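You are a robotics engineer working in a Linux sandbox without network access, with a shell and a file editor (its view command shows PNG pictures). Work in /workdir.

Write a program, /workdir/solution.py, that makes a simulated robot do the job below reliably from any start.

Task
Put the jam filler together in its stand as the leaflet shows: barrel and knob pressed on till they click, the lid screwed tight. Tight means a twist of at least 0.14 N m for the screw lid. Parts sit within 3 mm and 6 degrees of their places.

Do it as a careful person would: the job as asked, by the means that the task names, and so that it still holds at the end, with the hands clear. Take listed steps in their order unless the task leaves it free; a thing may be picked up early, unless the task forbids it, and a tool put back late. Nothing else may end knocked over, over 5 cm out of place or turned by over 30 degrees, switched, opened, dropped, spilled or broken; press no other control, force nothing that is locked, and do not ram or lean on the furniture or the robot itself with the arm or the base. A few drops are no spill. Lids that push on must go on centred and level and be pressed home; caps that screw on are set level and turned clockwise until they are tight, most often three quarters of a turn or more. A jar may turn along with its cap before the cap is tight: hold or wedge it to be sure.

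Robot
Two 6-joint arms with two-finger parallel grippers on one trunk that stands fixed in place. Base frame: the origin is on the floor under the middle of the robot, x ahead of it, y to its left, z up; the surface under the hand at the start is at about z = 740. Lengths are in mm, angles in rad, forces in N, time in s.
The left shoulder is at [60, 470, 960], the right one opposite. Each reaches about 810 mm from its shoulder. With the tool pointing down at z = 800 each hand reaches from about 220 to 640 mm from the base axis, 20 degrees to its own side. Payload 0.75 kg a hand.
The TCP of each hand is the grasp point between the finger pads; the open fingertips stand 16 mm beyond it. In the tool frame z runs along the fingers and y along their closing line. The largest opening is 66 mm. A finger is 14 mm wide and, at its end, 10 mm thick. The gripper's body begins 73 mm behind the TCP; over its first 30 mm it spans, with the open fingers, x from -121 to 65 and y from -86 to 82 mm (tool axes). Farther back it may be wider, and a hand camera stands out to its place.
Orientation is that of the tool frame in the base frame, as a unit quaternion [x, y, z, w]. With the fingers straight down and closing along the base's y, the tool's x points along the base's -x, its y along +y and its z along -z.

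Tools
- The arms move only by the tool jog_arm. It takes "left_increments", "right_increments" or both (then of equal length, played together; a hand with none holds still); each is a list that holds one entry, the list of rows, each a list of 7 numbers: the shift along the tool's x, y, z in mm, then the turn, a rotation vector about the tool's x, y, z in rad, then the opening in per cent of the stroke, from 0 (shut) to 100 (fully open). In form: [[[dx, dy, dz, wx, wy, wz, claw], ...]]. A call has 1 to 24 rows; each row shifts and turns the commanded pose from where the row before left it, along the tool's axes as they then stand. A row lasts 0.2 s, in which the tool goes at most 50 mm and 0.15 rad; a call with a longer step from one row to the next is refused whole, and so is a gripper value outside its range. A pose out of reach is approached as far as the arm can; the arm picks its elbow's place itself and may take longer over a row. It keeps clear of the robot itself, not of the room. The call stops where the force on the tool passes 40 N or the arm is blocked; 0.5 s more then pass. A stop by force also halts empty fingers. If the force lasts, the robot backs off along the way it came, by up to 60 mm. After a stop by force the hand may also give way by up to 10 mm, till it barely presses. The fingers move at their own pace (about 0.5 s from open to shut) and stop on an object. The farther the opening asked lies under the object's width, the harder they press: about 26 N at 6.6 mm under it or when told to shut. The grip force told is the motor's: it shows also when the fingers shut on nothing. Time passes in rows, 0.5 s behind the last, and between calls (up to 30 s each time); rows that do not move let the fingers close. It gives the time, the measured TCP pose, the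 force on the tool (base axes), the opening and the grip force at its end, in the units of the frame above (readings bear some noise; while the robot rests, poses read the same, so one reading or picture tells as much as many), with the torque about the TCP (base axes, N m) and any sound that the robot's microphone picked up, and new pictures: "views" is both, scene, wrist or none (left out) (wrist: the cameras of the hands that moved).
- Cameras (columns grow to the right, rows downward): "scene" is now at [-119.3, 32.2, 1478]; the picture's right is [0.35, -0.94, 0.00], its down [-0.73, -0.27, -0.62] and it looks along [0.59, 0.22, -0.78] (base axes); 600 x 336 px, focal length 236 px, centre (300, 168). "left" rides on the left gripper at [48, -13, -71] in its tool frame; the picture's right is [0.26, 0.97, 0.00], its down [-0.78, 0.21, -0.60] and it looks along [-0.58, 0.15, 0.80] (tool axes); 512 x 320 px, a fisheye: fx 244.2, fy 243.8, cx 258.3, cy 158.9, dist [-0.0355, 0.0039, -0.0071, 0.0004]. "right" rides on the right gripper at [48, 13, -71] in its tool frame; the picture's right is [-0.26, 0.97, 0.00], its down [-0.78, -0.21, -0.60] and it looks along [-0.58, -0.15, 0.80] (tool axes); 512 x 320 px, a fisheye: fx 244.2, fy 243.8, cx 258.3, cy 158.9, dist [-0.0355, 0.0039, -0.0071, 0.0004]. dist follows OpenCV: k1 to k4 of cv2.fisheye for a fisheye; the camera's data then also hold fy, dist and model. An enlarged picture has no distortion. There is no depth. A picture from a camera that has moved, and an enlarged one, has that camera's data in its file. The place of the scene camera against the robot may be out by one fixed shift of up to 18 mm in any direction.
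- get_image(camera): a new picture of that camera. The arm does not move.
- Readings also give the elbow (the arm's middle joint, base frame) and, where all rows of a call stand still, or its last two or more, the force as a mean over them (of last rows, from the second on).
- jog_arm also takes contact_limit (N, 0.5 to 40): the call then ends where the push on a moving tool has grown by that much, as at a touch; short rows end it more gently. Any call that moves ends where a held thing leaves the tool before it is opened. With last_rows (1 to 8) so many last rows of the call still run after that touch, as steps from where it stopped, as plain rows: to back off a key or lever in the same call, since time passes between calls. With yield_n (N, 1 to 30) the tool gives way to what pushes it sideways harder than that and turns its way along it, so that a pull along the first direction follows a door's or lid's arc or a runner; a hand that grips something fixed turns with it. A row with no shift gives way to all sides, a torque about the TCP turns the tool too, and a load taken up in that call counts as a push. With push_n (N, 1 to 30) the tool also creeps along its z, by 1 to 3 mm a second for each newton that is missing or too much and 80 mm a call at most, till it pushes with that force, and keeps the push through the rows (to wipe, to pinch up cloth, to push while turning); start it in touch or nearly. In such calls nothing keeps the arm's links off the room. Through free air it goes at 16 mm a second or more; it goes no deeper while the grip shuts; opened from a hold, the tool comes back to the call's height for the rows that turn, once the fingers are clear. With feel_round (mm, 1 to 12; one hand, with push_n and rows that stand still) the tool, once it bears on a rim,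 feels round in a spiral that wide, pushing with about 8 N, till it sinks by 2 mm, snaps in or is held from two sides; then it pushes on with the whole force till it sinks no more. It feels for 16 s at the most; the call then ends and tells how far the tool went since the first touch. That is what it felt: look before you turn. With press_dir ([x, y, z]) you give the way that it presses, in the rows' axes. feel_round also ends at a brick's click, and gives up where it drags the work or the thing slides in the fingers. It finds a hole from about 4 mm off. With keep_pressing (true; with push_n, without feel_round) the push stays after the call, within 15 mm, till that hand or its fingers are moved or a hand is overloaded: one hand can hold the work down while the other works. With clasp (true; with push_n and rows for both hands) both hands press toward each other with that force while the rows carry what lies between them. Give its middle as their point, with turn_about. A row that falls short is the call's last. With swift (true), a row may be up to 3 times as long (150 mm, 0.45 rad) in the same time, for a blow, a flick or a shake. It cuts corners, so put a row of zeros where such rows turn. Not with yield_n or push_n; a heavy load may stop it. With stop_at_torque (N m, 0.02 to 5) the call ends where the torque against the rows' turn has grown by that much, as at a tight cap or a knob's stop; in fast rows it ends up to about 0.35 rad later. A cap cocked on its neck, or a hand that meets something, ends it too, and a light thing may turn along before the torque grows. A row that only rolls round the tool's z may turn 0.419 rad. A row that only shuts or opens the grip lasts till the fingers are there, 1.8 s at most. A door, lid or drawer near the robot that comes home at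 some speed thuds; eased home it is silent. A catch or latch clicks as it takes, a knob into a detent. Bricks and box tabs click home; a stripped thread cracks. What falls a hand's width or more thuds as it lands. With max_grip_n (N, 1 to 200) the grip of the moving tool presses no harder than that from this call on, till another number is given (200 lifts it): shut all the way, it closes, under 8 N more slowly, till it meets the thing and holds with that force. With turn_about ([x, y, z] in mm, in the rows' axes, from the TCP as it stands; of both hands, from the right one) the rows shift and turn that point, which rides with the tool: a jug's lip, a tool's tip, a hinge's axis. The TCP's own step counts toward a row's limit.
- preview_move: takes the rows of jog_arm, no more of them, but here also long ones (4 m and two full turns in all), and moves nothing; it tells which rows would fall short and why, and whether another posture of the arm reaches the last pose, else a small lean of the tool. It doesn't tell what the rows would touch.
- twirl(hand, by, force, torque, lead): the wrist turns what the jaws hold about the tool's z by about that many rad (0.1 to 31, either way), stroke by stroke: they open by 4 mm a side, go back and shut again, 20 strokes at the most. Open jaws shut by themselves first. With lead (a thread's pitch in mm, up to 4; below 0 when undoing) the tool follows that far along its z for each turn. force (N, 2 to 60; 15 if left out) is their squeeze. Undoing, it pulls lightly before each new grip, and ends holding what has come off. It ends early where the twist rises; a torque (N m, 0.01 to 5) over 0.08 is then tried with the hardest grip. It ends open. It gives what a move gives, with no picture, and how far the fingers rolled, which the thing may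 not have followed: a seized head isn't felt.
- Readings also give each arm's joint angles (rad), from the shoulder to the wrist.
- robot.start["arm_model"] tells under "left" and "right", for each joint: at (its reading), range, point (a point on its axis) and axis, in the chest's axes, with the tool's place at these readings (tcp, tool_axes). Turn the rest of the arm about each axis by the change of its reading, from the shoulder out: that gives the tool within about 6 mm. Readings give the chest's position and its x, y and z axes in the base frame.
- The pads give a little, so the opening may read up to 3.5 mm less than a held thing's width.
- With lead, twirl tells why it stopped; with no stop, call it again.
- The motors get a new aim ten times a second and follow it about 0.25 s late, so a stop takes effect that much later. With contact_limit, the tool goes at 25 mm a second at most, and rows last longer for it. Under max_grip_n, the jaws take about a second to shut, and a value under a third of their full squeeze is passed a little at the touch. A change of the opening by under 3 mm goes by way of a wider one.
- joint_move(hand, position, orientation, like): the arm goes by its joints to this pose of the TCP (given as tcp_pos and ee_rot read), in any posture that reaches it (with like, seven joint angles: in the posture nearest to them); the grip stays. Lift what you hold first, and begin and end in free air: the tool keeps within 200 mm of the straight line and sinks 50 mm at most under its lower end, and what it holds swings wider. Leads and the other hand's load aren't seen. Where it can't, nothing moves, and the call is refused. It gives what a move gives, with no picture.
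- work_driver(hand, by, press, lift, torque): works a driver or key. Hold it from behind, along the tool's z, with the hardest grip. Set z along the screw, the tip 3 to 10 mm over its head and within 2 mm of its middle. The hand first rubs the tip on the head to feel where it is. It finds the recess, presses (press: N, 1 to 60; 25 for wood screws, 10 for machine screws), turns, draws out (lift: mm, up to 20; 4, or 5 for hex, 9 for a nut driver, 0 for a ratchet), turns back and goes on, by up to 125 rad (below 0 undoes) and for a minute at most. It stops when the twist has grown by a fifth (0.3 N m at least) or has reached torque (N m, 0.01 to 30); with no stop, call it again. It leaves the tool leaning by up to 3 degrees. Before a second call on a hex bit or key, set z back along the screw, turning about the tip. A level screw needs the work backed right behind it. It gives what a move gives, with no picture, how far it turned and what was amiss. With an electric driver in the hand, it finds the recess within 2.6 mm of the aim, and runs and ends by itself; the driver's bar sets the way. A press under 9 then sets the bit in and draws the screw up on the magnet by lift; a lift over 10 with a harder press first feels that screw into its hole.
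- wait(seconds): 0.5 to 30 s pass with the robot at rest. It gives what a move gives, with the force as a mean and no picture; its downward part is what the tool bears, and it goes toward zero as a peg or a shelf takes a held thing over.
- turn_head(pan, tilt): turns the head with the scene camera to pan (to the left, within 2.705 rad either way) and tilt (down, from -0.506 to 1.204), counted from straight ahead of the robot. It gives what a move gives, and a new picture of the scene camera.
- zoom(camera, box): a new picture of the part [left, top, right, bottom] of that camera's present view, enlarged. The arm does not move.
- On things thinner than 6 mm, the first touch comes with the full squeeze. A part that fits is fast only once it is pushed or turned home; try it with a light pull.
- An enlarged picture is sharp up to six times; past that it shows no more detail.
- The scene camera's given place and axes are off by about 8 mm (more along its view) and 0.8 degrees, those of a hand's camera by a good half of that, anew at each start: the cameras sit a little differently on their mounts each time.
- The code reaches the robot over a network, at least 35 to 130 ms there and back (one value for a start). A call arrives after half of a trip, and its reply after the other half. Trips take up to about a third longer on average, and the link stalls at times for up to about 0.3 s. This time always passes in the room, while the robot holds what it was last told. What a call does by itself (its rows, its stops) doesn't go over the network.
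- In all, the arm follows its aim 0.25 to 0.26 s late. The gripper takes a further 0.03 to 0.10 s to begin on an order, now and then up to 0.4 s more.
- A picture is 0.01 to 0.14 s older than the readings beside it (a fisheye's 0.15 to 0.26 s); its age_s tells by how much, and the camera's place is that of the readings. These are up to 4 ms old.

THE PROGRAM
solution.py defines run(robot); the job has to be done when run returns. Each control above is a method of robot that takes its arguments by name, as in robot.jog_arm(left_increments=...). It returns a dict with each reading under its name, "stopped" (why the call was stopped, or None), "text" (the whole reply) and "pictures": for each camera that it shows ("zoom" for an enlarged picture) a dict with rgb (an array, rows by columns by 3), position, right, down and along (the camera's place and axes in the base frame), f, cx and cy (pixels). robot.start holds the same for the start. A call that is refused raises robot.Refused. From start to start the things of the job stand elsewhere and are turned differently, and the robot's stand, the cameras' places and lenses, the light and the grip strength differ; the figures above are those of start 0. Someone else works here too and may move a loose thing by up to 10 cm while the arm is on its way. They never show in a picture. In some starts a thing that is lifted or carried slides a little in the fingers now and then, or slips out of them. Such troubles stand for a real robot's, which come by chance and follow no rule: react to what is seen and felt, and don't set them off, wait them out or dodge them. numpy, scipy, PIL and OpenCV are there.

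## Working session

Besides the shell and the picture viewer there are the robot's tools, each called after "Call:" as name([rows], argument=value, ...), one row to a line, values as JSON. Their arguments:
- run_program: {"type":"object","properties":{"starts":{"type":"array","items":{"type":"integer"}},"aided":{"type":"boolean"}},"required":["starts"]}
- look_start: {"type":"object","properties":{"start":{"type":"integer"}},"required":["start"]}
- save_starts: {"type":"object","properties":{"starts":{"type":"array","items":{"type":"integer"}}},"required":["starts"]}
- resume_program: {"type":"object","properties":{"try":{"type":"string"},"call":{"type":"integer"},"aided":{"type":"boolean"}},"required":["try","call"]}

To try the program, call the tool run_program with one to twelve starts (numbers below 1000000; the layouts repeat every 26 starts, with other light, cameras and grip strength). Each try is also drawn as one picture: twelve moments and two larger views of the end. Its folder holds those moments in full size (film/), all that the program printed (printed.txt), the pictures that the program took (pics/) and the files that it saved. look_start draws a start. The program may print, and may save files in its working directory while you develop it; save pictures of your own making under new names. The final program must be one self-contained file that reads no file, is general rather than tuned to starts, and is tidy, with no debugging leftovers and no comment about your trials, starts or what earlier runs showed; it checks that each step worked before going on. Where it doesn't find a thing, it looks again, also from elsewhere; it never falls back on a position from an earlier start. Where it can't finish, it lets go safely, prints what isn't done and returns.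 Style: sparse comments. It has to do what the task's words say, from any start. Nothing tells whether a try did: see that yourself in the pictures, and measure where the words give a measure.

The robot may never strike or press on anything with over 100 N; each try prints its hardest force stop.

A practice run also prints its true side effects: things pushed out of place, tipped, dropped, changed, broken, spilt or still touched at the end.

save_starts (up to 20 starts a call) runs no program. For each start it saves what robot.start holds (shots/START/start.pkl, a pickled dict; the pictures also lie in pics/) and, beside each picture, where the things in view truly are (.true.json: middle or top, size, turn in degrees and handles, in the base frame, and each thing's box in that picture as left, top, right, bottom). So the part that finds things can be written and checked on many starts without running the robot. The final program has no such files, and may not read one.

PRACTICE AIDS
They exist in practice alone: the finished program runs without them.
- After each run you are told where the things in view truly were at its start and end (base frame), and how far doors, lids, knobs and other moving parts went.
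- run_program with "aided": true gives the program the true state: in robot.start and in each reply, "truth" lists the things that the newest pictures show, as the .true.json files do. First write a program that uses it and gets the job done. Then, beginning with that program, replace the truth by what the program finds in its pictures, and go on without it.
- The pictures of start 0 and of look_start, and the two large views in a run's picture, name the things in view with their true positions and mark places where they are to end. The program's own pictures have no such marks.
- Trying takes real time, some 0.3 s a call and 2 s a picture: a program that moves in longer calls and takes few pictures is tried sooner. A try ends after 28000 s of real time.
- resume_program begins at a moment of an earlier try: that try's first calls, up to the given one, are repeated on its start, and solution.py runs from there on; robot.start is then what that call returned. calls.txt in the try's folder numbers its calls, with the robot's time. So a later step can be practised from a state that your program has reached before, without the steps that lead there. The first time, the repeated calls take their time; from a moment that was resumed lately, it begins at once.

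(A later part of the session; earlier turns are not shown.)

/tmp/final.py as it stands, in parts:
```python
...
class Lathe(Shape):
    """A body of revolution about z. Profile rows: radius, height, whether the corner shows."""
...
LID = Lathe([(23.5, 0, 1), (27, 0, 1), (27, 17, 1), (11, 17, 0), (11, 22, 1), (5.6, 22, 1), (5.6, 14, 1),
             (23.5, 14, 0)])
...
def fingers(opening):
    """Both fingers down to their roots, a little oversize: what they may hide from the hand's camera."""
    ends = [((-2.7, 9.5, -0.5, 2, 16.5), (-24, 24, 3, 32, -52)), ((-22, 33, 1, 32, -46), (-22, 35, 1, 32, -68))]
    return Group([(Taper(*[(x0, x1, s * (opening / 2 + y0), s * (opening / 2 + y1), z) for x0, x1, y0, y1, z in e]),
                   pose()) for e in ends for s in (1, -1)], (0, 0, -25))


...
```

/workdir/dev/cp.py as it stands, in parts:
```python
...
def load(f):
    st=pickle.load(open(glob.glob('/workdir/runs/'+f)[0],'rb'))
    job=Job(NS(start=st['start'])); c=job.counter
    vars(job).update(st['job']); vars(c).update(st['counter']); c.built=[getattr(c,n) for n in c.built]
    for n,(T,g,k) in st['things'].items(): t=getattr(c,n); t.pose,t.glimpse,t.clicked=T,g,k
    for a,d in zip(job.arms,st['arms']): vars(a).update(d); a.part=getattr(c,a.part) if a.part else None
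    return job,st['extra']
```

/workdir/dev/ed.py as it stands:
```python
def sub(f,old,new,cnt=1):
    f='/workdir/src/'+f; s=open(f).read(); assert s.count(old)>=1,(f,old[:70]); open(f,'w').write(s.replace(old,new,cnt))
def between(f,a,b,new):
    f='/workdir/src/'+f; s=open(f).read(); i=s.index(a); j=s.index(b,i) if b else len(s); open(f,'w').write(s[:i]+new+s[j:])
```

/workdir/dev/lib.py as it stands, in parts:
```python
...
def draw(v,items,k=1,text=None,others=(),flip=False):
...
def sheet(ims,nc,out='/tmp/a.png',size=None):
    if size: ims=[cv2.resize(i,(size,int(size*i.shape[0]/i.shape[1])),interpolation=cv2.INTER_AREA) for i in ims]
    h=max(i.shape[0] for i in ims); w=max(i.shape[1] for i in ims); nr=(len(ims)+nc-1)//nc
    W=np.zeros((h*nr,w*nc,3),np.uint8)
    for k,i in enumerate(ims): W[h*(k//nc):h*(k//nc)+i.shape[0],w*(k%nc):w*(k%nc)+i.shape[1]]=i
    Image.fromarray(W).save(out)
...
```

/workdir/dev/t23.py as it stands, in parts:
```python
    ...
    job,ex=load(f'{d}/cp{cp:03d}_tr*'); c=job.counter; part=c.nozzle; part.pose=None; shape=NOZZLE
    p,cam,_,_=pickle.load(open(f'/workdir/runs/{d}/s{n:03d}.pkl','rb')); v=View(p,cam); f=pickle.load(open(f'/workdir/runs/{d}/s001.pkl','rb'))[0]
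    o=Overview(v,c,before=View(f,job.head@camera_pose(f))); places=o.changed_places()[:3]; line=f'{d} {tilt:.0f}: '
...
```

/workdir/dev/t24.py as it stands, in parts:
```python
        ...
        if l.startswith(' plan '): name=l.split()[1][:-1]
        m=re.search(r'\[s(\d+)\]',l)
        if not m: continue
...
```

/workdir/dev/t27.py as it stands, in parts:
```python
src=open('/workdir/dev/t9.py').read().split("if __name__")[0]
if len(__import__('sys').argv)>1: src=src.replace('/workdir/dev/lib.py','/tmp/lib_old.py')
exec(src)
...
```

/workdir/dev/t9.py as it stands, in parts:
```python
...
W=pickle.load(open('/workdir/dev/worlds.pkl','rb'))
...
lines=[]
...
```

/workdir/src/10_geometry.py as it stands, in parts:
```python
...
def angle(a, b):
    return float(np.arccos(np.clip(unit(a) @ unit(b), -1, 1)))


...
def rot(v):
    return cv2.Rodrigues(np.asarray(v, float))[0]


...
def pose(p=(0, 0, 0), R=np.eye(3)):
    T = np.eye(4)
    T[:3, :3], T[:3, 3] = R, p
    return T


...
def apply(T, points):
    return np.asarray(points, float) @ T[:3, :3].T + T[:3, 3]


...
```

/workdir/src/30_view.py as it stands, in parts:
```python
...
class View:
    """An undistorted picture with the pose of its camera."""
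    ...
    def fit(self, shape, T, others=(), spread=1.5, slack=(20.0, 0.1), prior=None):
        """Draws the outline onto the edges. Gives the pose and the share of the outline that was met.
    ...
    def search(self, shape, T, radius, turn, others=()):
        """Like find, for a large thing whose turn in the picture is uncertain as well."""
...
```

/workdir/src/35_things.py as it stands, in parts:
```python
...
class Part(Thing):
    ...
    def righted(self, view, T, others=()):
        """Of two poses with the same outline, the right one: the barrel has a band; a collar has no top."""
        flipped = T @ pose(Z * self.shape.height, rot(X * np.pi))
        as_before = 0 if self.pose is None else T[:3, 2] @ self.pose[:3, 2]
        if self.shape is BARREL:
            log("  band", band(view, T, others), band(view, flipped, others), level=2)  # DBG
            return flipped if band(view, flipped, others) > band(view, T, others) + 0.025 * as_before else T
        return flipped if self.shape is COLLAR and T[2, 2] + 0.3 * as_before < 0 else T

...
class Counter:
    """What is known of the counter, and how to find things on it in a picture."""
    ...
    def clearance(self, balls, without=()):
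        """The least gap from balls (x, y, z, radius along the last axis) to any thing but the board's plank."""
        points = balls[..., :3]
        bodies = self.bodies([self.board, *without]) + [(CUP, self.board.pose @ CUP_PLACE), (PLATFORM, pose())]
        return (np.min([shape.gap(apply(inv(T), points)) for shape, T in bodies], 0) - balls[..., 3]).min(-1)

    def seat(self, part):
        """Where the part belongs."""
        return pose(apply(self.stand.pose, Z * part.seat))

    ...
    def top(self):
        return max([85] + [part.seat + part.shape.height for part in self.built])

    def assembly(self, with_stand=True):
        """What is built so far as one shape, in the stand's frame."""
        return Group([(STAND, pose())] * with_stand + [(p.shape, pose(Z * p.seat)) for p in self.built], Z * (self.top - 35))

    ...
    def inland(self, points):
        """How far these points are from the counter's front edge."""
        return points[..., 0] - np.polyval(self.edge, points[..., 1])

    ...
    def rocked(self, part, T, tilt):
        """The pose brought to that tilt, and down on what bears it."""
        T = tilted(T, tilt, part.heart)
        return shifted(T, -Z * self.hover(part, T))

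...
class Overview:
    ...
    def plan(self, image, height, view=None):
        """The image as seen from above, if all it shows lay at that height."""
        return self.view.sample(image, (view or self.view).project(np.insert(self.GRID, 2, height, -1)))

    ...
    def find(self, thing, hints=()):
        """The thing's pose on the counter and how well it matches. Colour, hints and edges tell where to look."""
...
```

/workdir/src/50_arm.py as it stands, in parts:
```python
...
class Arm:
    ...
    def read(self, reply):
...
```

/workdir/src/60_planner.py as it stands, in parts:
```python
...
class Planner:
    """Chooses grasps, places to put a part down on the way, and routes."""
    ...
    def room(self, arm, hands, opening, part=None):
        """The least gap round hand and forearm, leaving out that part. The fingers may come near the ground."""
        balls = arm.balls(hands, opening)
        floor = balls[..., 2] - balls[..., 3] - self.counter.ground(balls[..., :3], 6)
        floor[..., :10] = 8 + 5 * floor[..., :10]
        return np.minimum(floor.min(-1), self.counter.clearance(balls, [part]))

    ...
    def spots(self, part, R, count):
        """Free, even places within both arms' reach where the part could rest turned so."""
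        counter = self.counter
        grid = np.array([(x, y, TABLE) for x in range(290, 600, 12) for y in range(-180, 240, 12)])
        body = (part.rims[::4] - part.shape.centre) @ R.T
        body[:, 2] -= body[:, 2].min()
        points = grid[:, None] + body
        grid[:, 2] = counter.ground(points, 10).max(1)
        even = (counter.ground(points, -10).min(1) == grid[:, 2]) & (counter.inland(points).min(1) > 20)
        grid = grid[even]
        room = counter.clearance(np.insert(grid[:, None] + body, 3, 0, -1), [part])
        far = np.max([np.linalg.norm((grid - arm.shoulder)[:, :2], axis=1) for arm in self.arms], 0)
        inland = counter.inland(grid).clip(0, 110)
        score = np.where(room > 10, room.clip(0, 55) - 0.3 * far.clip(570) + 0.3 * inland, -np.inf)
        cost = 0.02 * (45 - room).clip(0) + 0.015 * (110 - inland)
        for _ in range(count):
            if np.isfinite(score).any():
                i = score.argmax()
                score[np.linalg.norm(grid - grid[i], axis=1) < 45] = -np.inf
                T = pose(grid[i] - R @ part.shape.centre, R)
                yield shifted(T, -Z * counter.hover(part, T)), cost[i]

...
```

```bash
cd /workdir && cat > dev/t33.py <<'EOF'
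exec(open('/workdir/dev/t9.py').read().split("if __name__")[0])
for s in range(int(sys.argv[1]),26,2):
    c=Counter(); c.edge=W[s][0]
    for n,T in W[s][1].items(): getattr(c,n).pose=T.copy()
    out=f'{s:2} '
    for p in c.parts:
        pl=Planner(c,arms); o=''
        for k in range(5):
            arm,grip,a,b,rest=pl.plan(p); w=lines[-1].split(); o+=f"{arm.side[0].upper()}{w[6]}({w[8].rsplit('+',1)[0]})"
            if rest is None: break
            p.pose=c.rocked(p,rest,p.lying if rest[2,2]<0.7 else 0)
            o+=('~' if rest[2,2]<0.9 else '>')+f"[in{c.inland(apply(p.pose,p.shape.centre)):.0f} rm{c.clearance(np.insert(apply(p.pose,p.rims),3,0,-1),[p]):.0f}]"
        if '~' in o or len(sys.argv)>2: out+=p.name[:2]+':'+o+' '
        c.built.append(p); p.pose=c.seat(p)
    if len(out)>3: print(out,flush=True)
EOF
cat > dev/b33.sh <<'EOF'
cd /workdir; export OMP_NUM_THREADS=1; python3 dev/t33.py 0 $@ > /tmp/a.txt 2>&1 & python3 dev/t33.py 1 $@ > /tmp/b.txt 2>&1; wait; sort -n /tmp/a.txt /tmp/b.txt
EOF
time bash dev/b33.sh | tee /tmp/old33.txt
```

```text
 0 ba:L-90(0.0+0.1)~[in139 rm54]L60(1.5+2.0)>[in79 rm41]R10(0.1+0.1) 
 4 no:L50(1.9+1.9)~[in141 rm20]R40(3.5+3.7) pi:L-100(1.3+1.4)~[in167 rm54]L70(1.8+2.7)>[in129 rm28]R20(0.2+1.7) 
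 5 no:L70(3.0+0.2)~[in87 rm57]R40(1.6+3.7) 
 7 ba:L110(1.6+1.1)~[in178 rm59]L70(1.8+3.1)>[in203 rm53]R20(0.6+0.2) 
 8 no:L40(0.9+1.7)~[in186 rm72]R40(2.4+3.8) pi:L120(4.6+0.6)~[in176 rm57]R70(2.2+2.5)>[in115 rm60]R10(0.0+1.6) 
 9 no:L-30(1.7+1.8)~[in265 rm59]R40(2.6+3.7) 
12 no:L70(2.2+0.2)~[in77 rm64]R40(2.1+3.8) ba:L120(2.4+1.0)~[in113 rm78]R70(1.0+2.4)>[in113 rm98]R10(0.0+0.1) 
13 no:L40(1.6+5.7)~[in267 rm61]R40(1.7+3.8) 
16 no:L50(1.2+2.5)~[in133 rm31]R40(1.6+3.7) 
17 no:L-30(1.3+1.0)~[in151 rm61]R40(2.2+3.8) 
18 no:L60(4.4+1.8)~[in83 rm60]R40(1.5+3.7) 
20 no:L40(1.5+2.5)~[in127 rm64]R40(2.2+3.8) 
21 no:L-30(1.6+1.1)~[in156 rm52]R40(1.6+3.8) 
22 ba:L110(0.7+0.4)~[in93 rm62]R60(1.7+1.9)>[in104 rm70]R10(0.0+0.1) 
24 no:L70(2.2+0.3)~[in64 rm47]R40(2.9+3.8) 
25 no:L-30(1.6+1.1)~[in109 rm60]R40(2.2+3.7) 
real	3m47.265s
user	7m10.824s
sys	0m3.184s
```

```bash
cd /workdir && python3 - <<'EOF'
exec(open('dev/ed.py').read())
sub('60_planner.py','''        inland = counter.inland(grid).clip(0, 110)
        score = np.where(room > 10, room.clip(0, 55) - 0.3 * far.clip(570) + 0.3 * inland, -np.inf)
        cost = 0.02 * (45 - room).clip(0) + 0.015 * (110 - inland)
''','''        may_roll = R[2, 2] < 0.9
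        brink = ((145 if may_roll else 110) - counter.inland(grid)).clip(0)
        score = np.where(room > 10, room.clip(0, 55) - 0.3 * far.clip(570) - 0.3 * brink, -np.inf)
        cost = 0.02 * (45 - room).clip(0) + (0.05 if may_roll else 0.015) * brink
''')
sub('35_things.py','''        """Of two poses with the same outline, the right one: the barrel has a band; a collar has no top."""
        flipped = T @ pose(Z * self.shape.height, rot(X * np.pi))
''','''        """Of two poses with the same outline, the right one: the barrel has a band, the lid a boss; a collar has no top."""
        flipped = T @ pose(Z * (17 if self.shape is LID else self.shape.height), rot(X * np.pi))
        if self.shape is LID:
            (_, quality), (flipped, match) = (view.fit(LID, at, others, 1.5, (2, 0.05)) for at in (T, flipped))
            log(f"  lid as is {quality:.2f} flipped {match:.2f}")  # DBG
            return flipped if match > quality + 0.04 else T
''')
EOF
cat src/30_view.py | sed -n 95,193p
cat > dev/t34.py <<'EOF'
exec(open('/workdir/dev/lib.py').read())
import re,os
last=[None]
def log(*a,**k): last[0]=a[0]
for f in sorted(glob.glob('runs/04[0-9]*/log.txt')+glob.glob('runs/038*/log.txt'))[int(sys.argv[1])::2]:
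    L=open(f).read().split('\n'); d=os.path.dirname(f); c=Counter(); n=0
    for i,l in enumerate(L[:-1]):
        m=re.match(r' (sight|inspect) lid (\S+) .* tilt (\S+)',l); s=re.search(r'\[s(\d+)\]',L[i+1])
        if not m or not s or float(m[2])<0.45: continue
        n+=1
        if n>14: break
        pic,cam,ex,text=pickle.load(open(f'{d}/s{int(s[1]):03d}.pkl','rb')); v=View(pic,cam); oth=[(fingers(ex[2]),ex[1])]
        if ex[0][2,3]>880:
            c.built=c.parts[:3]; oth.append((c.assembly(),ex[0]@pose(-Z*163)))
        T,q=v.find(LID,ex[0],12,oth,slack=(25,0.15))
        if q<0.45: continue
        c.lid.righted(v,T,oth); w=last[0].split()
        print(f'{float(w[5])-float(w[3]):.2f}',d[5:],s[1],m[1],w[3],w[5],f'tilt {np.degrees(angle(T[:3,2],Z)):.0f} z {T[2,3]:.0f}',flush=True)
EOF
export OMP_NUM_THREADS=1; (python3 dev/t34.py 0 > /tmp/a.txt 2>&1 & python3 dev/t34.py 1 > /tmp/b.txt 2>&1; wait); sort -g /tmp/a.txt /tmp/b.txt > /tmp/c.txt; wc -l /tmp/c.txt; tail -50 /tmp/c.txt
```

```text
        strength[lines] = np.maximum((curvature * across).sum(2)[lines], 0)
        left, here, right = strength[:, :-2], strength[:, 1:-1], strength[:, 2:]
        peak = (here > left) & (here >= right)
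        where = offsets[1:-1] + np.where(peak, 0.5 * (right - left) / (2 * here - left - right + 1e-9 + ~peak), 0)
        weight = peak * here ** 2 / (here ** 2 + FAINT ** 2) * np.exp(-0.5 * (where / spread) ** 2)
        best = (weight * here ** 0.3).argmax(1)
        rows = np.arange(len(best))
        return where[rows, best], weight[rows, best]

    def fit(self, shape, T, others=(), spread=1.5, slack=(20.0, 0.1), prior=None):
        """Draws the outline onto the edges. Gives the pose and the share of the outline that was met.

        spread is the first search width (mm); slack is how far place and turn may be off the prior.
        """
        prior = T if prior is None else prior
        scale = self.scale(apply(T, shape.centre))
        blur = 1.0 if scale < 4.5 else 1.5
        final = 0.9 * blur
        stiffness = 1 / np.concatenate([np.broadcast_to(s, 3) for s in slack]) ** 2
        quality = 0.0
        for width in np.r_[np.geomspace(max(spread * scale, final), final, 8), final, final]:
            points, pixels, normals, lines = self.outline(shape, T, max(1.3, shape.reach / 35), others)
            if len(points) < 12:
                return T, 0.0
            offset, weight = self.nearest_edges(pixels, normals, lines, width, blur)
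            by_direction = np.linalg.solve(normals.T @ normals + 1e-3 * np.eye(2), normals.T * weight @ normals)
            quality = min(weight.mean(), np.linalg.eigvals(by_direction).real.min() + 0.25)
            centre = apply(T, shape.centre)
            pull = np.stack([((self.project(points + 0.1 * e) - pixels) * normals).sum(1) / 0.1 for e in np.eye(3)], 1)
            J = np.c_[pull, np.cross(points - centre, pull)]
            W = weight / (1.5 * width) ** 2
            off = np.r_[apply(prior, shape.centre) - centre, rotvec(prior @ inv(T))]
            move = np.linalg.solve(J.T @ (J * W[:, None]) + np.diag(stiffness), J.T @ (W * offset) + stiffness * off)
            T = shifted(turned(T, rot(move[3:]), centre), move[:3])
        return T, quality

    def find(self, shape, T, radius, others=(), slack=(20.0, 0.1), tries=4):
        """Searches round a guessed pose, by up to radius mm across the view and less along it, then fits."""
        guess, best = T, (T, 0.0)
        for _ in range(3):
            centre = apply(T, shape.centre)
            scale, sight = self.scale(centre), centre - self.eye
            peaks = []
            for depth in (0, -radius / 2.5, radius / 2.5):
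                at = shifted(T, unit(sight) * depth)
                score, shifts = self.sweep(shape, at, radius * scale, max(2, round(0.7 * scale)), others)
                for value, shift in summits(score, shifts, tries):
                    ray, forward = self.ray(self.project(centre) + shift), self.camera[:3, 2]
                    length = (norm(sight) + depth) * (unit(sight) @ forward) / (ray @ forward)
                    peaks.append((value - 0.03 * (depth != 0), shifted(T, self.eye + ray * length - centre)))
            peaks.sort(key=lambda peak: -peak[0])
            best = better(best, *(self.fit(shape, at, others, slack=slack, prior=guess) for _, at in peaks[:tries]))
            shift = apply(best[0], shape.centre) - centre
            if norm(shift) < 3:
                break
            T, radius = shifted(T, shift), min(radius, 12)
        return best

    def search(self, shape, T, radius, turn, others=()):
        """Like find, for a large thing whose turn in the picture is uncertain as well."""
        centre = apply(T, shape.centre)
        scale, sight = self.scale(centre), centre - self.eye
        peaks = []
        for roll in np.arange(-turn, turn + 0.01, deg(3)):
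            for stretch in (0.95, 1.0, 1.05):
                at = shifted(turned(T, rot(Z * roll), centre), (stretch - 1) * sight)
                score, shifts = self.sweep(shape, at, radius * scale, max(2, round(3 * scale)), others)
                for value, shift in summits(score, shifts, 2):
                    ray = self.ray(self.project(centre) + shift)
                    peaks.append((value, turned(at, swing(sight, ray), self.eye)))
        fits = []
        for _, at in sorted(peaks, key=lambda peak: -peak[0])[:5]:
            for spread in (6, 2):
                at, quality = self.fit(shape, at, others, spread, (20, 0.08))
            fits.append((at, quality))
        return better(*fits)


def better(*found):
    """Of poses with their qualities, the best."""
    return max(found, key=lambda f: f[1], default=(None, 0.0))


def camera_pose(picture):
    R = np.array([picture["right"], picture["down"], picture["along"]]).T
    return pose(picture["position"], Rotation.from_matrix(R).as_matrix())


def cloud(centre, radius):
    """Points on a ball."""
    return centre + radius * unit(np.indices((3, 3, 3)).reshape(3, -1).T - 1.0)


def summits(score, shifts, count):
    rows, columns = np.nonzero(score >= cv2.dilate(score, np.ones((5, 5), np.uint8)))
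    order = np.argsort(-score[rows, columns])[:count]
    return [(score[rows[i], columns[i]], shifts[[columns[i], rows[i]]]) for i in order]


642 /tmp/c.txt
-0.18 043_start191 62 sight 0.66 0.48 tilt 1 z 906
-0.18 048_start218 27 sight 0.68 0.50 tilt 0 z 748
-0.18 049_start225 19 sight 0.81 0.63 tilt 1 z 748
-0.17 043_start191 60 sight 0.66 0.49 tilt 1 z 911
-0.17 043_start191 61 sight 0.63 0.46 tilt 1 z 908
-0.17 048_start218 26 sight 0.73 0.56 tilt 1 z 749
-0.17 048_start218 65 sight 0.76 0.59 tilt 89 z 765
-0.17 049_start227 21 sight 0.67 0.50 tilt 1 z 740
-0.17 049_start227 71 sight 0.80 0.63 tilt 179 z 763
-0.16 048_start222 27 sight 0.67 0.51 tilt 0 z 741
-0.14 048_start218 63 sight 0.70 0.56 tilt 179 z 760
-0.14 048_start221 94 sight 0.76 0.62 tilt 89 z 763
-0.14 048_start222 26 sight 0.70 0.56 tilt 1 z 741
-0.14 049_start229 20 sight 0.77 0.63 tilt 1 z 749
-0.14 049_start229 23 sight 0.61 0.47 tilt 95 z 773
-0.13 048_start222 81 sight 0.66 0.53 tilt 90 z 774
-0.13 049_start227 24 sight 0.74 0.61 tilt 91 z 776
-0.12 048_start221 32 sight 0.72 0.60 tilt 90 z 768
-0.12 049_start227 22 sight 0.58 0.46 tilt 1 z 740
-0.12 049_start227 74 sight 0.73 0.61 tilt 90 z 767
-0.09 042_start183 69 sight 0.73 0.64 tilt 179 z 763
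-0.09 048_start221 91 sight 0.73 0.64 tilt 179 z 773
-0.09 049_start229 21 sight 0.56 0.47 tilt 1 z 749
-0.08 048_start218 30 sight 0.59 0.51 tilt 90 z 776
-0.08 048_start222 78 sight 0.64 0.56 tilt 180 z 775
-0.06 048_start221 33 sight 0.58 0.52 tilt 91 z 768
-0.06 049_start227 72 sight 0.63 0.57 tilt 180 z 764
-0.05 048_start218 66 sight 0.61 0.56 tilt 89 z 766
-0.05 048_start221 92 sight 0.67 0.62 tilt 180 z 773
-0.05 048_start222 30 sight 0.56 0.51 tilt 90 z 766
-0.05 048_start222 77 sight 0.67 0.62 tilt 179 z 774
-0.05 049_start227 25 sight 0.63 0.58 tilt 91 z 776
-0.05 049_start229 62 sight 0.63 0.58 tilt 83 z 775
-0.03 042_start183 70 sight 0.60 0.57 tilt 179 z 763
0.00 048_start218 29 sight 0.63 0.63 tilt 91 z 776
0.00 049_start229 66 sight 0.57 0.57 tilt 0 z 754
0.01 048_start222 73 sight 0.65 0.66 tilt 179 z 760
0.01 049_start229 63 sight 0.51 0.52 tilt 83 z 775
0.02 049_start229 133 sight 0.68 0.70 tilt 0 z 744
0.03 048_start222 29 sight 0.62 0.65 tilt 89 z 765
0.03 049_start229 65 sight 0.67 0.70 tilt 0 z 753
0.03 049_start229 98 sight 0.64 0.67 tilt 0 z 744
0.04 049_start229 134 sight 0.59 0.63 tilt 0 z 744
0.05 049_start229 99 sight 0.59 0.64 tilt 0 z 744
0.06 049_start227 68 sight 0.59 0.65 tilt 0 z 754
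0.06 049_start227 70 sight 0.65 0.71 tilt 0 z 744
0.07 049_start227 67 sight 0.68 0.75 tilt 0 z 754
0.08 048_start221 90 sight 0.66 0.74 tilt 0 z 755
0.16 049_start229 27 sight 0.47 0.63 tilt 84 z 775
0.22 049_start229 26 sight 0.52 0.74 tilt 85 z 777
```

```bash
cd /workdir && cat > dev/t35.py <<'EOF'
exec(open('/workdir/dev/lib.py').read())
def log(*a,**k): pass
if len(sys.argv)>1: LID=Lathe(eval(sys.argv[1]))
ims=[]
for d,n,fl in (('049_start229',66,1),('049_start229',65,1),('048_start222',78,0),('048_start218',30,0),('049_start229',63,1),('042_start183',70,0)):
    pic,cam,ex,text=pickle.load(open(f'runs/{d}/s{n:03d}.pkl','rb')); v=View(pic,cam); oth=[(fingers(ex[2]),ex[1])]
    T,q=v.find(LID,ex[0],12,oth,slack=(25,0.15))
    if fl: T,q=v.fit(LID,T@pose(Z*17,rot(X*np.pi)),oth,1.5,(4,0.1))
    ims.append(draw(v,[(LID,T)],1,f'{q:.2f}',oth))
sheet(ims,3)
EOF
python3 dev/t35.py
```

```text
(no output)
```

View /tmp/a.png

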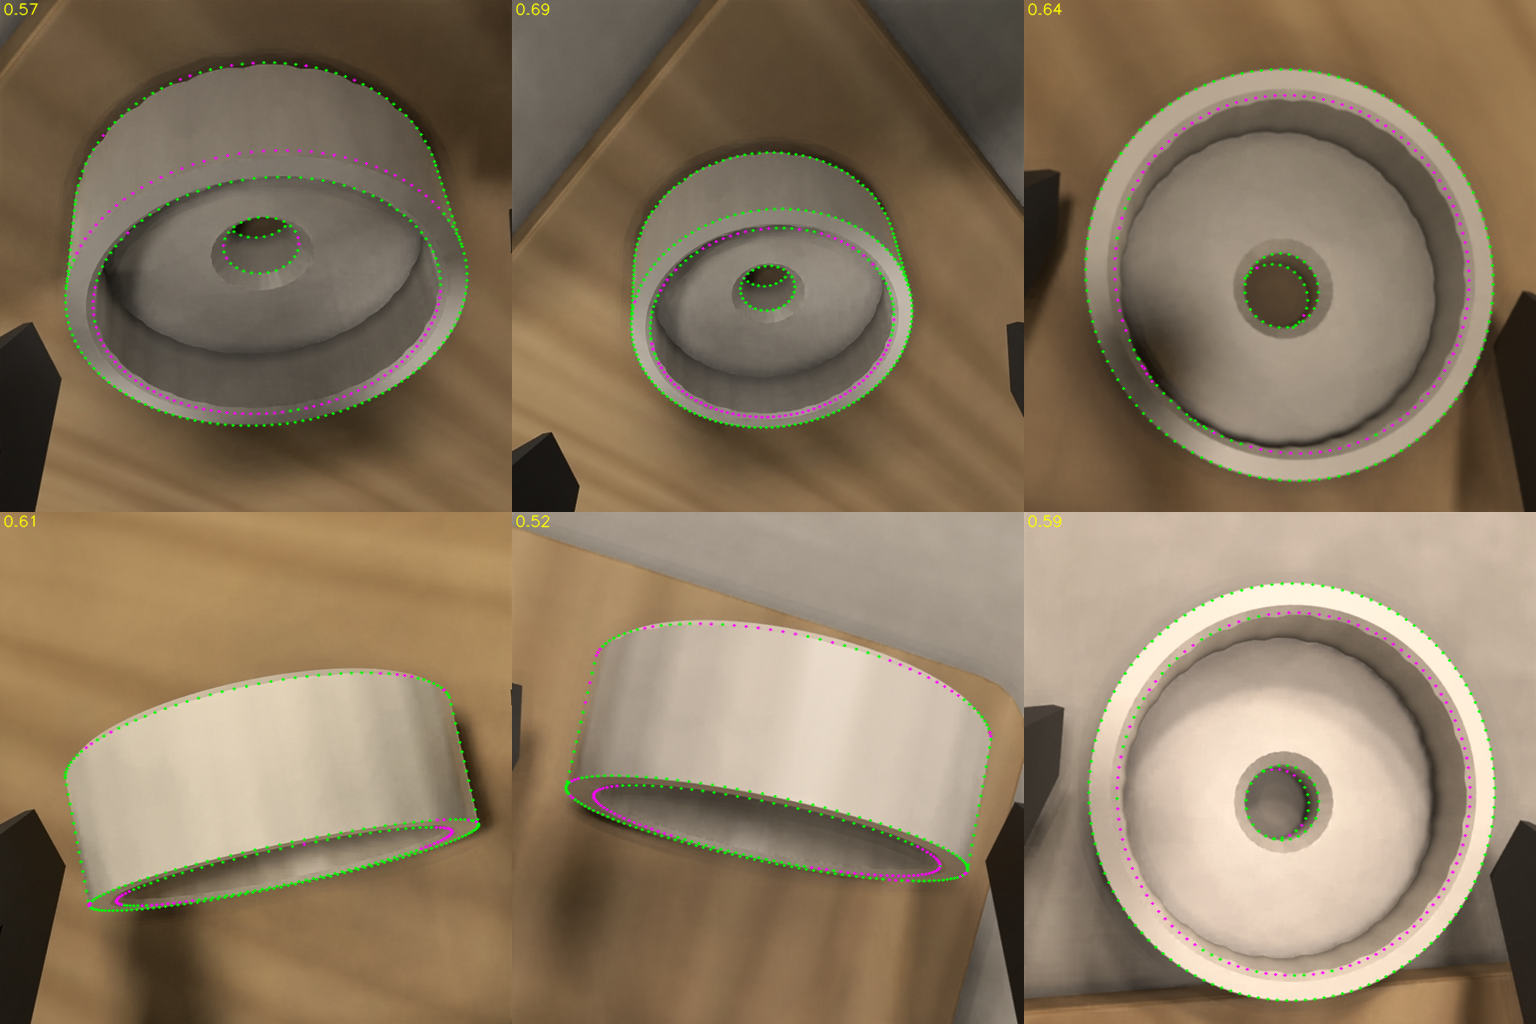

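```bash
cd /workdir && cat > dev/t36.py <<'EOF'
exec(open('/workdir/dev/lib.py').read())
def log(*a,**k): pass
C=[]
for d,n,fl in (('049_start229',66,1),('049_start229',65,1),('048_start222',78,0),('048_start222',77,0),('048_start218',30,0),('048_start218',29,0),('049_start229',62,1),('042_start183',70,0),('048_start221',92,0),('049_start227',70,1),('049_start227',72,0)):
    pic,cam,ex,text=pickle.load(open(f'runs/{d}/s{n:03d}.pkl','rb')); v=View(pic,cam); oth=[(fingers(ex[2]),ex[1])]
    T,q=v.find(LID,ex[0],12,oth,slack=(25,0.15))
    if fl: T,q=v.fit(LID,T@pose(Z*17,rot(X*np.pi)),oth,1.5,(4,0.1))
    C.append((v,T,oth))
def mk(p): return Lathe([(p[0],0,1),(27,0,1),(27,17,1),(11,17,0),(11,22,1),(5.6,22,1),(5.6,p[5],int(p[8])),(p[4],p[3],1),(p[1],p[3],int(p[6])),(p[1],p[2],int(p[7]))])
def sc(p):
    L=mk(p); return [v.fit(L,T,oth,0.7,(2,0.05))[1] for v,T,oth in C]
p=[24.3,23.3,1.1,14,7.3,15.7,1,1,1]; best=np.mean(sc(p)); print(best)
for step in (0.6,0.3,0.15):
    for i in range(9):
        for d in ((step,-step) if i<6 else (0,)):
            while True:
                r=list(p); r[i]=r[i]+d if i<6 else 1-r[i]; s=np.mean(sc(r))
                if s>best+0.002: p,best=r,s
                else: break
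    print(np.round(p,2),best,np.round(sc(p),2),flush=True)
EOF
OMP_NUM_THREADS=1 python3 dev/t36.py
```

```text
0.6898411423853935
[24.3 23.3  1.1 14.6  7.3 14.5  0.   0.   1. ] 0.7866533393390767 [0.66 0.78 0.86 0.8  0.71 0.8  0.77 0.83 0.85 0.76 0.84]
[24.3 23.3  1.1 14.6  7.3 14.2  0.   0.   1. ] 0.7898215825773742 [0.68 0.79 0.87 0.8  0.71 0.8  0.75 0.83 0.85 0.77 0.84]
[24.3 23.3  1.1 14.6  7.3 14.2  0.   0.   1. ] 0.7898215825773742 [0.68 0.79 0.87 0.8  0.71 0.8  0.75 0.83 0.85 0.77 0.84]
```

```bash
cd /workdir && sed -i '/^p=\[24.3/,$d' dev/t36.py && cat >> dev/t36.py <<'EOF'
for p in ([24.3,23.3,1.1,14.6,7.3,14.2,0,0,1],[24.3,23.3,1.1,14.5,7.3,16,0,0,1],[24.3,23.3,1.1,14.5,7.3,16,0,0,0],[24.3,23.3,1.1,14.5,7.3,14.6,0,0,1],[24.3,23.3,1.1,14.5,7.3,16,1,0,1],[24.3,23.3,1.1,14.,7.3,16,0,0,1],[24.3,23.3,1.1,15,7.3,16.5,0,0,1]):
    s=sc(p); print(p,round(np.mean(s),3),np.round(s,2))
EOF
OMP_NUM_THREADS=1 python3 dev/t36.py
```

```text
[24.3, 23.3, 1.1, 14.6, 7.3, 14.2, 0, 0, 1] 0.79 [0.68 0.79 0.87 0.8  0.71 0.8  0.75 0.83 0.85 0.77 0.84]
[24.3, 23.3, 1.1, 14.5, 7.3, 16, 0, 0, 1] 0.763 [0.64 0.74 0.83 0.77 0.71 0.8  0.76 0.81 0.81 0.72 0.81]
[24.3, 23.3, 1.1, 14.5, 7.3, 16, 0, 0, 0] 0.776 [0.66 0.75 0.85 0.78 0.71 0.8  0.76 0.82 0.84 0.74 0.83]
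[24.3, 23.3, 1.1, 14.5, 7.3, 14.6, 0, 0, 1] 0.785 [0.65 0.78 0.86 0.8  0.71 0.8  0.77 0.83 0.85 0.76 0.84]
[24.3, 23.3, 1.1, 14.5, 7.3, 16, 1, 0, 1] 0.673 [0.58 0.68 0.68 0.67 0.71 0.74 0.7  0.67 0.66 0.67 0.66]
[24.3, 23.3, 1.1, 14.0, 7.3, 16, 0, 0, 1] 0.767 [0.65 0.74 0.84 0.78 0.71 0.8  0.76 0.81 0.82 0.73 0.81]
[24.3, 23.3, 1.1, 15, 7.3, 16.5, 0, 0, 1] 0.758 [0.64 0.73 0.81 0.76 0.71 0.8  0.77 0.8  0.8  0.72 0.8 ]
```

```bash
cd /workdir && python3 - <<'EOF'
exec(open('dev/ed.py').read())
between('25_models.py','LID = Lathe','COLLAR =','''LID = Lathe([(24.3, 0, 1), (27, 0, 1), (27, 17, 1), (11, 17, 0), (11, 22, 1), (5.6, 22, 1), (5.6, 14.3, 1),
             (7.3, 14.5, 1), (23.3, 14.5, 0), (23.3, 1.1, 0)])
''')
EOF
cp /tmp/c.txt /tmp/c_old.txt; export OMP_NUM_THREADS=1; (python3 dev/t34.py 0 > /tmp/a.txt 2>&1 & python3 dev/t34.py 1 > /tmp/b.txt 2>&1; wait); sort -g /tmp/a.txt /tmp/b.txt > /tmp/c.txt; wc -l /tmp/c.txt; tail -42 /tmp/c.txt; for f in /tmp/c_old.txt /tmp/c.txt; do awk '$8<20{s+=$5;n++} END{print s/n,n}' $f; done
```

```text
642 /tmp/c.txt
-0.20 048_start218 30 sight 0.71 0.51 tilt 90 z 776
-0.20 048_start218 62 sight 0.78 0.58 tilt 180 z 761
-0.20 048_start221 91 sight 0.84 0.64 tilt 179 z 773
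-0.20 048_start222 30 sight 0.71 0.51 tilt 90 z 766
-0.19 048_start218 26 sight 0.73 0.54 tilt 1 z 749
-0.19 048_start222 27 sight 0.67 0.48 tilt 0 z 741
-0.19 048_start222 77 sight 0.81 0.62 tilt 179 z 775
-0.19 049_start225 19 sight 0.81 0.62 tilt 1 z 748
-0.19 049_start227 21 sight 0.67 0.48 tilt 1 z 740
-0.19 049_start227 22 sight 0.58 0.39 tilt 1 z 740
-0.18 049_start227 74 sight 0.73 0.55 tilt 90 z 767
-0.17 048_start218 29 sight 0.80 0.63 tilt 90 z 776
-0.17 048_start218 65 sight 0.76 0.59 tilt 89 z 765
-0.17 048_start221 94 sight 0.76 0.59 tilt 89 z 763
-0.17 049_start229 20 sight 0.77 0.60 tilt 1 z 749
-0.16 048_start222 81 sight 0.66 0.50 tilt 90 z 774
-0.16 049_start229 23 sight 0.59 0.43 tilt 94 z 772
-0.15 048_start221 33 sight 0.67 0.52 tilt 91 z 768
-0.15 048_start222 29 sight 0.80 0.65 tilt 90 z 766
-0.15 048_start222 74 sight 0.63 0.48 tilt 179 z 761
-0.14 048_start222 26 sight 0.70 0.56 tilt 1 z 741
-0.13 048_start221 32 sight 0.73 0.60 tilt 90 z 768
-0.12 048_start222 73 sight 0.78 0.66 tilt 180 z 761
-0.12 049_start227 24 sight 0.73 0.61 tilt 90 z 776
-0.11 049_start227 25 sight 0.69 0.58 tilt 91 z 776
-0.11 049_start229 21 sight 0.56 0.45 tilt 1 z 749
-0.09 048_start218 66 sight 0.61 0.52 tilt 89 z 766
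-0.04 048_start218 63 sight 0.64 0.60 tilt 180 z 761
0.02 049_start229 27 sight 0.35 0.37 tilt 83 z 779
0.07 049_start229 133 sight 0.68 0.75 tilt 0 z 744
0.08 049_start227 67 sight 0.68 0.76 tilt 0 z 754
0.08 049_start229 98 sight 0.64 0.72 tilt 0 z 744
0.11 049_start227 70 sight 0.65 0.76 tilt 0 z 744
0.11 049_start229 134 sight 0.60 0.71 tilt 0 z 744
0.11 049_start229 66 sight 0.57 0.68 tilt 0 z 754
0.11 049_start229 99 sight 0.59 0.70 tilt 0 z 744
0.12 049_start229 65 sight 0.67 0.79 tilt 0 z 753
0.13 048_start221 90 sight 0.65 0.78 tilt 0 z 755
0.13 049_start227 68 sight 0.59 0.72 tilt 0 z 754
0.13 049_start229 62 sight 0.63 0.76 tilt 83 z 775
0.16 049_start229 63 sight 0.51 0.67 tilt 83 z 775
0.22 049_start229 26 sight 0.52 0.74 tilt 85 z 777
0.757171 601
0.75619 601
```

```bash
cd /workdir && sed -i 's/match > quality + 0.04 else T/match > quality + 0.03 else T/' src/35_things.py && for s in 224 226 227 228; do echo "=== $s"; grep -v '^#' runs/049_start$s/log.txt | awk '/FLIPPED/{f=1} /plan knob/{k=1} !f&&/FLIP|Error/ || f&&/survey knob/ || k&&/ plan |TROUBLE|REPLAN|gripped|sight |NOTE|load|lowered/' | cut -c1-130 | head -60; done; grep -v '^#' runs/049_start226/log.txt | grep -B12 'not properly' | cut -c1-130
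```

```text
=== 224
 FLIP knob False (np.int64(1), np.int64(0), np.int64(22)) 40.0 1.3344719018501854 1.3367076992173752
 FLIP knob True (np.int64(0), np.int64(1), np.int64(9)) -90.0 2.4159393955834627 2.6693161189034553
 FLIP nozzle False (np.int64(1), np.int64(0), np.int64(15)) -29.999999999999996 1.5040583732868573 1.1314495232687352
 FLIP nozzle False (np.int64(0), np.int64(0), np.int64(25)) 70.0 0.01747600097951002 0.3128181139303361
 FLIP nozzle True (np.int64(1), np.int64(1), np.int64(30)) 119.99999999999999 4.741135751428468 5.461254141305475
 survey knob 0.80 (array([418.9,   4.1, 751.7]), 179)
 plan knob: left grip 1 lean 140 cost 4.9+5.6+15.9 (array([362. ,   0. , 756.8]), array([ 0. , -1. ,  0.1]))
 sight knob 0.80 [ 3.3 -2.4 -0.3] tilt 178.7 hover -0.5
 sight knob 0.85 [-0.3  0.1  0.2] tilt 179.1 hover -0.1
 gripped 22.4 force 33.0
 load 0.82 [-2.7  1.3 -1.3] [-0.1 -0.1 -0. ]
   lowered to -1.5 [ 2.2 -1.5] [-4.6  3.5  6.8]
 plan knob: right grip 0 lean 30 cost 2.3+0.3+0.0 None
 sight first 0.03
 sight knob 0.03 [ -0.1 -28.8   5.5] tilt 63.0 hover 5.5
 TROUBLE the knob is not where it was
 survey knob 0.58 (array([386.5, -80.3, 756.4]), 56)
 plan knob: right grip 0 lean 50 cost 1.0+1.8+3.5 (array([410.,   0., 740.]), array([0., 0., 1.]))
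 sight knob 0.83 [-3.4 -4.1 -1.6] tilt 60.7 hover -1.3
 sight knob 0.77 [0.2 0.2 0.6] tilt 60.6 hover -0.7
 gripped 36.1 force 33.0
 load 0.76 [ 0.5 -0.4  0.3] [ 0.3 -0.4 -0.3]
   lowered to 1.7 [1.5 2.1] [-1.  -3.9  7.6]
 plan knob: right grip 0 lean 20 cost 0.2+0.2+0.0 None
 sight knob 0.90 [-0.9  0.1 -1. ] tilt 0.9 hover -1.2
 sight knob 0.79 [-0.1 -0.2  0.8] tilt 0.8 hover -0.3
 gripped 36.3 force 33.4
 load 0.79 [ 0.4 -0.5 -0.3] [ 0.5 -0.5 -0.1]
 load 0.82 [0.5 0.5 0.2] [-0.5  0.2  0.3]
   lowered to -1.1 [0.6 0.5] [ 0.  -1.   6.3]
 checkpoint knob_lowered 792
=== 226
 FLIP knob True (np.int64(1), np.int64(1), np.int64(9)) -90.0 5.314105722243036 3.3463360951225543
 FLIP collar True (np.int64(0), np.int64(0), np.int64(23)) 50.0 3.2614115151732324 5.866773613271814
 survey knob 0.85 (array([374.8, -16.2, 751.7]), 179)
 survey knob 0.84 (array([374.8, -16.2, 751.7]), 179)
 plan knob: right grip 1 lean 140 cost 4.2+5.5+18.0 (array([374. , -12. , 756.8]), array([0. , 1. , 0.1]))
 sight knob 0.87 [-3.4 -2.7  0. ] tilt 179.3 hover 0.0
 sight knob 0.89 [-0.1  0.1  0.8] tilt 179.7 hover 0.9
 gripped 21.5 force 32.6
 load 0.83 [-1.  -0.3 -0. ] [0.2 0.5 0.2]
   lowered to -0.8 [0.2 1.4] [-6.3 -5.6 10. ]
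 plan knob: left grip 0 lean 40 cost 1.2+1.0+3.3 (array([374.,   0., 740.]), array([0., 0., 1.]))
 sight knob 0.88 [ 4.7 -5.7 -5.7] tilt 59.2 hover -6.0
 sight knob 0.74 [-0.2  0.6  1.4] tilt 59.5 hover -4.6
 gripped 36.4 force 33.1
 load 0.79 [-0.8  1.2 -0.5] [-0.2 -0.   0.2]
   lowered to -4.5 [ 0.7 -1.5] [0.6 0.4 7.3]
 plan knob: right grip 0 lean 20 cost 0.1+0.2+0.0 None
 sight knob 0.89 [-4.1  0.4 -1.2] tilt 1.3 hover -1.4
 sight knob 0.78 [-0.4 -0.4  1.2] tilt 1.3 hover -0.3
 gripped 36.3 force 33.1
 load 0.75 [-0.7 -0.2 -0.5] [-0.  -1.3  0.1]
 load 0.76 [-0.2 -0.  -0.3] [-0.1  0.2  0.1]
   lowered to -1.0 [0.8 0.3] [2.1 1.2 8.7]
 checkpoint knob_lowered 811
=== 227
 FLIP knob False (np.int64(0), np.int64(0), np.int64(22)) 40.0 1.6644982448704553 3.2457198024764424
 FLIP knob True (np.int64(1), np.int64(1), np.int64(9)) -90.0 2.169817220704017 4.036542767269082
 FLIP trouble the knob does not come down on the counter
 FLIP knob True (np.int64(1), np.int64(1), np.int64(3)) -150.0 1.2150461079593016 1.04792935244871
 FLIP lid False (np.int64(1), np.int64(0), np.int64(23)) 50.0 2.9375470614652723 3.751600881794431
 FLIP lid True (np.int64(1), np.int64(0), np.int64(32)) 140.0 3.1634639789022976 3.9501364219203117
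 survey knob 0.82 (array([404.7,  19. , 753.8]), 12)
 survey knob 0.84 (array([412.5,  20.2, 751.9]), 179)
 survey knob 0.82 (array([404.7,  19. , 753.8]), 12)
 survey knob 0.83 (array([404.7,  19. , 753.8]), 12)
 plan knob: right grip 0 lean 20 cost 1.0+0.2+0.0 None
 sight knob 0.71 [ 10.   -1.8 -15.3] tilt 0.9 hover -13.2
 REPLAN the knob lies otherwise than it seemed
 plan knob: left grip 0 lean 0 cost 4.4+0.1+3.8 (array([338.,  36., 740.]), array([0., 0., 1.]))
 sight knob 0.93 [-1.8  5.   2.4] tilt 1.2 hover -10.8
 sight knob 0.69 [-0.3 -0.1 -0.3] tilt 0.6 hover -11.0
 gripped 36.1 force 33.2
 load 0.60 [-24.    8.2  18.8] [ 3.4 -3.3  0. ]
   lowered to -11.8 [-0.2  0.3] [-2.9  5.   0.3]
 plan knob: right grip 0 lean 20 cost 0.2+0.2+0.0 None
 sight first 0.61
 sight knob 0.68 [-20.4  24.9  -6.2] tilt 40.2 hover -11.3
 REPLAN the knob lies otherwise than it seemed
 plan knob: left grip 0 lean -20 cost 0.6+1.1+3.6 (array([374.,   0., 740.]), array([0., 0., 1.]))
 sight first 0.54
 sight knob 0.74 [-2.5  5.8  7.1] tilt 179.1 hover 0.7
 REPLAN the knob lies otherwise than it seemed
 plan knob: left grip 1 lean 140 cost 4.0+5.9+16.2 (array([338. ,  48. , 756.8]), array([ 0. , -1. ,  0.1]))
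 sight knob 0.85 [-1.6 -0.6 -0.1] tilt 178.7 hover 0.4
 sight knob 0.81 [0.1 0.6 0.5] tilt 179.0 hover 1.0
 gripped 22.5 force 32.3
 load 0.90 [-1.5 -1.1  0.5] [-0.4  0.7 -0.3]
   lowered to 0.9 [ 1.2 -0.7] [-2.3  2.5  5.7]
 plan knob: right grip 0 lean 30 cost 2.9+0.4+0.0 None
 sight knob 0.83 [ 6.7  1.5 -2.8] tilt 63.2 hover -2.8
 sight knob 0.78 [-0.3 -0.8  0.4] tilt 63.1 hover -2.4
 gripped 36.3 force 32.9
 load 0.83 [2.4 0.2 1.9] [-0.5 -0.1  0.3]
 load 0.84 [-0.4 -0.5  0.2] [ 0.3 -0.  -0.1]
   lowered to -0.6 [ 1.2 -0.3] [0.7 0.2 7.2]
 checkpoint knob_lowered 894
=== 228
 FLIP knob False (np.int64(0), np.int64(0), np.int64(22)) 40.0 1.0737348469631238 1.6619709128928908
 FLIP trouble the knob is not where it was
 FLIP knob False (np.int64(1), np.int64(0), np.int64(22)) 40.0 1.1008970175497657 1.3054292008195025
 FLIP knob True (np.int64(0), np.int64(0), np.int64(8)) -100.0 2.1535922400875878 1.7161969949904978
 FLIP lid True (np.int64(1), np.int64(0), np.int64(15)) -29.999999999999996 1.9119443032544154 3.8625128333896255
 survey knob 0.90 (array([343.5, -36.7, 752.6]), 6)
 plan knob: right grip 0 lean 20 cost 0.3+0.2+0.0 None
 sight knob 0.74 [ 10.    1.1 -14.6] tilt 0.2 hover -13.6
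 sight first 0.52
 sight knob 0.67 [-0.6 -0.1 12.1] tilt 179.1 hover -1.7
 REPLAN the knob lies otherwise than it seemed
 plan knob: left grip 1 lean 140 cost 5.0+6.2+15.7 (array([326. ,  48. , 756.8]), array([ 0. , -1. ,  0.1]))
 sight knob 0.81 [-3.4 -1.4  0.7] tilt 178.7 hover -1.0
 sight knob 0.86 [0.  0.2 0.5] tilt 179.2 hover -0.5
 gripped 36.6 force 22.6
 TROUBLE the knob is not properly between the fingers
 survey knob 0.78 (array([302.4, -58.8, 756.1]), 60)
 plan knob: right grip 0 lean 30 cost 2.0+0.3+0.0 None
 sight knob 0.86 [ 1.9  2.  -4.7] tilt 60.9 hover -4.6
 sight knob 0.76 [0.4 0.1 0.5] tilt 60.3 hover -4.2
 gripped 36.5 force 23.0
 load 0.81 [ 0.5 -0.  -2.3] [ 0.3 -0.9 -0.1]
 load 0.82 [ 0.4 -0.2 -0.1] [ 0.3  0.  -0.1]
   lowered to -1.0 [1.3 0.2] [-0.7 -1.8  9.3]
 checkpoint knob_lowered 728
 gripped 50.9 force 32.4
 load 0.77 [ 1.7 -1.2  1.7] [ 1.1 -0.  -0.6]
   lowered to -3.5 [ 1.4 -1.6] [-2.2  2.2  9. ]
   press 0 0.2 [-0.2 -0.2] [-0.4  0.8 -0.3] 0.89 -0.05 
 checkpoint nozzle 161
 plan nozzle: right grip 0 lean 40 cost 2.4+3.7+0.0 None
   flat 0.70 free 0.70 tilt 69.9
 sight nozzle 0.70 [-4.1 -1.5  0.9] tilt 69.9 hover 0.9
   flat 0.69 free 0.69 tilt 69.8
 sight nozzle 0.69 [-0.1  0.2  0.5] tilt 69.8 hover 1.4
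 gripped 50.5 force 32.8
 HEARD thud
 TROUBLE the nozzle is not properly between the fingers
```

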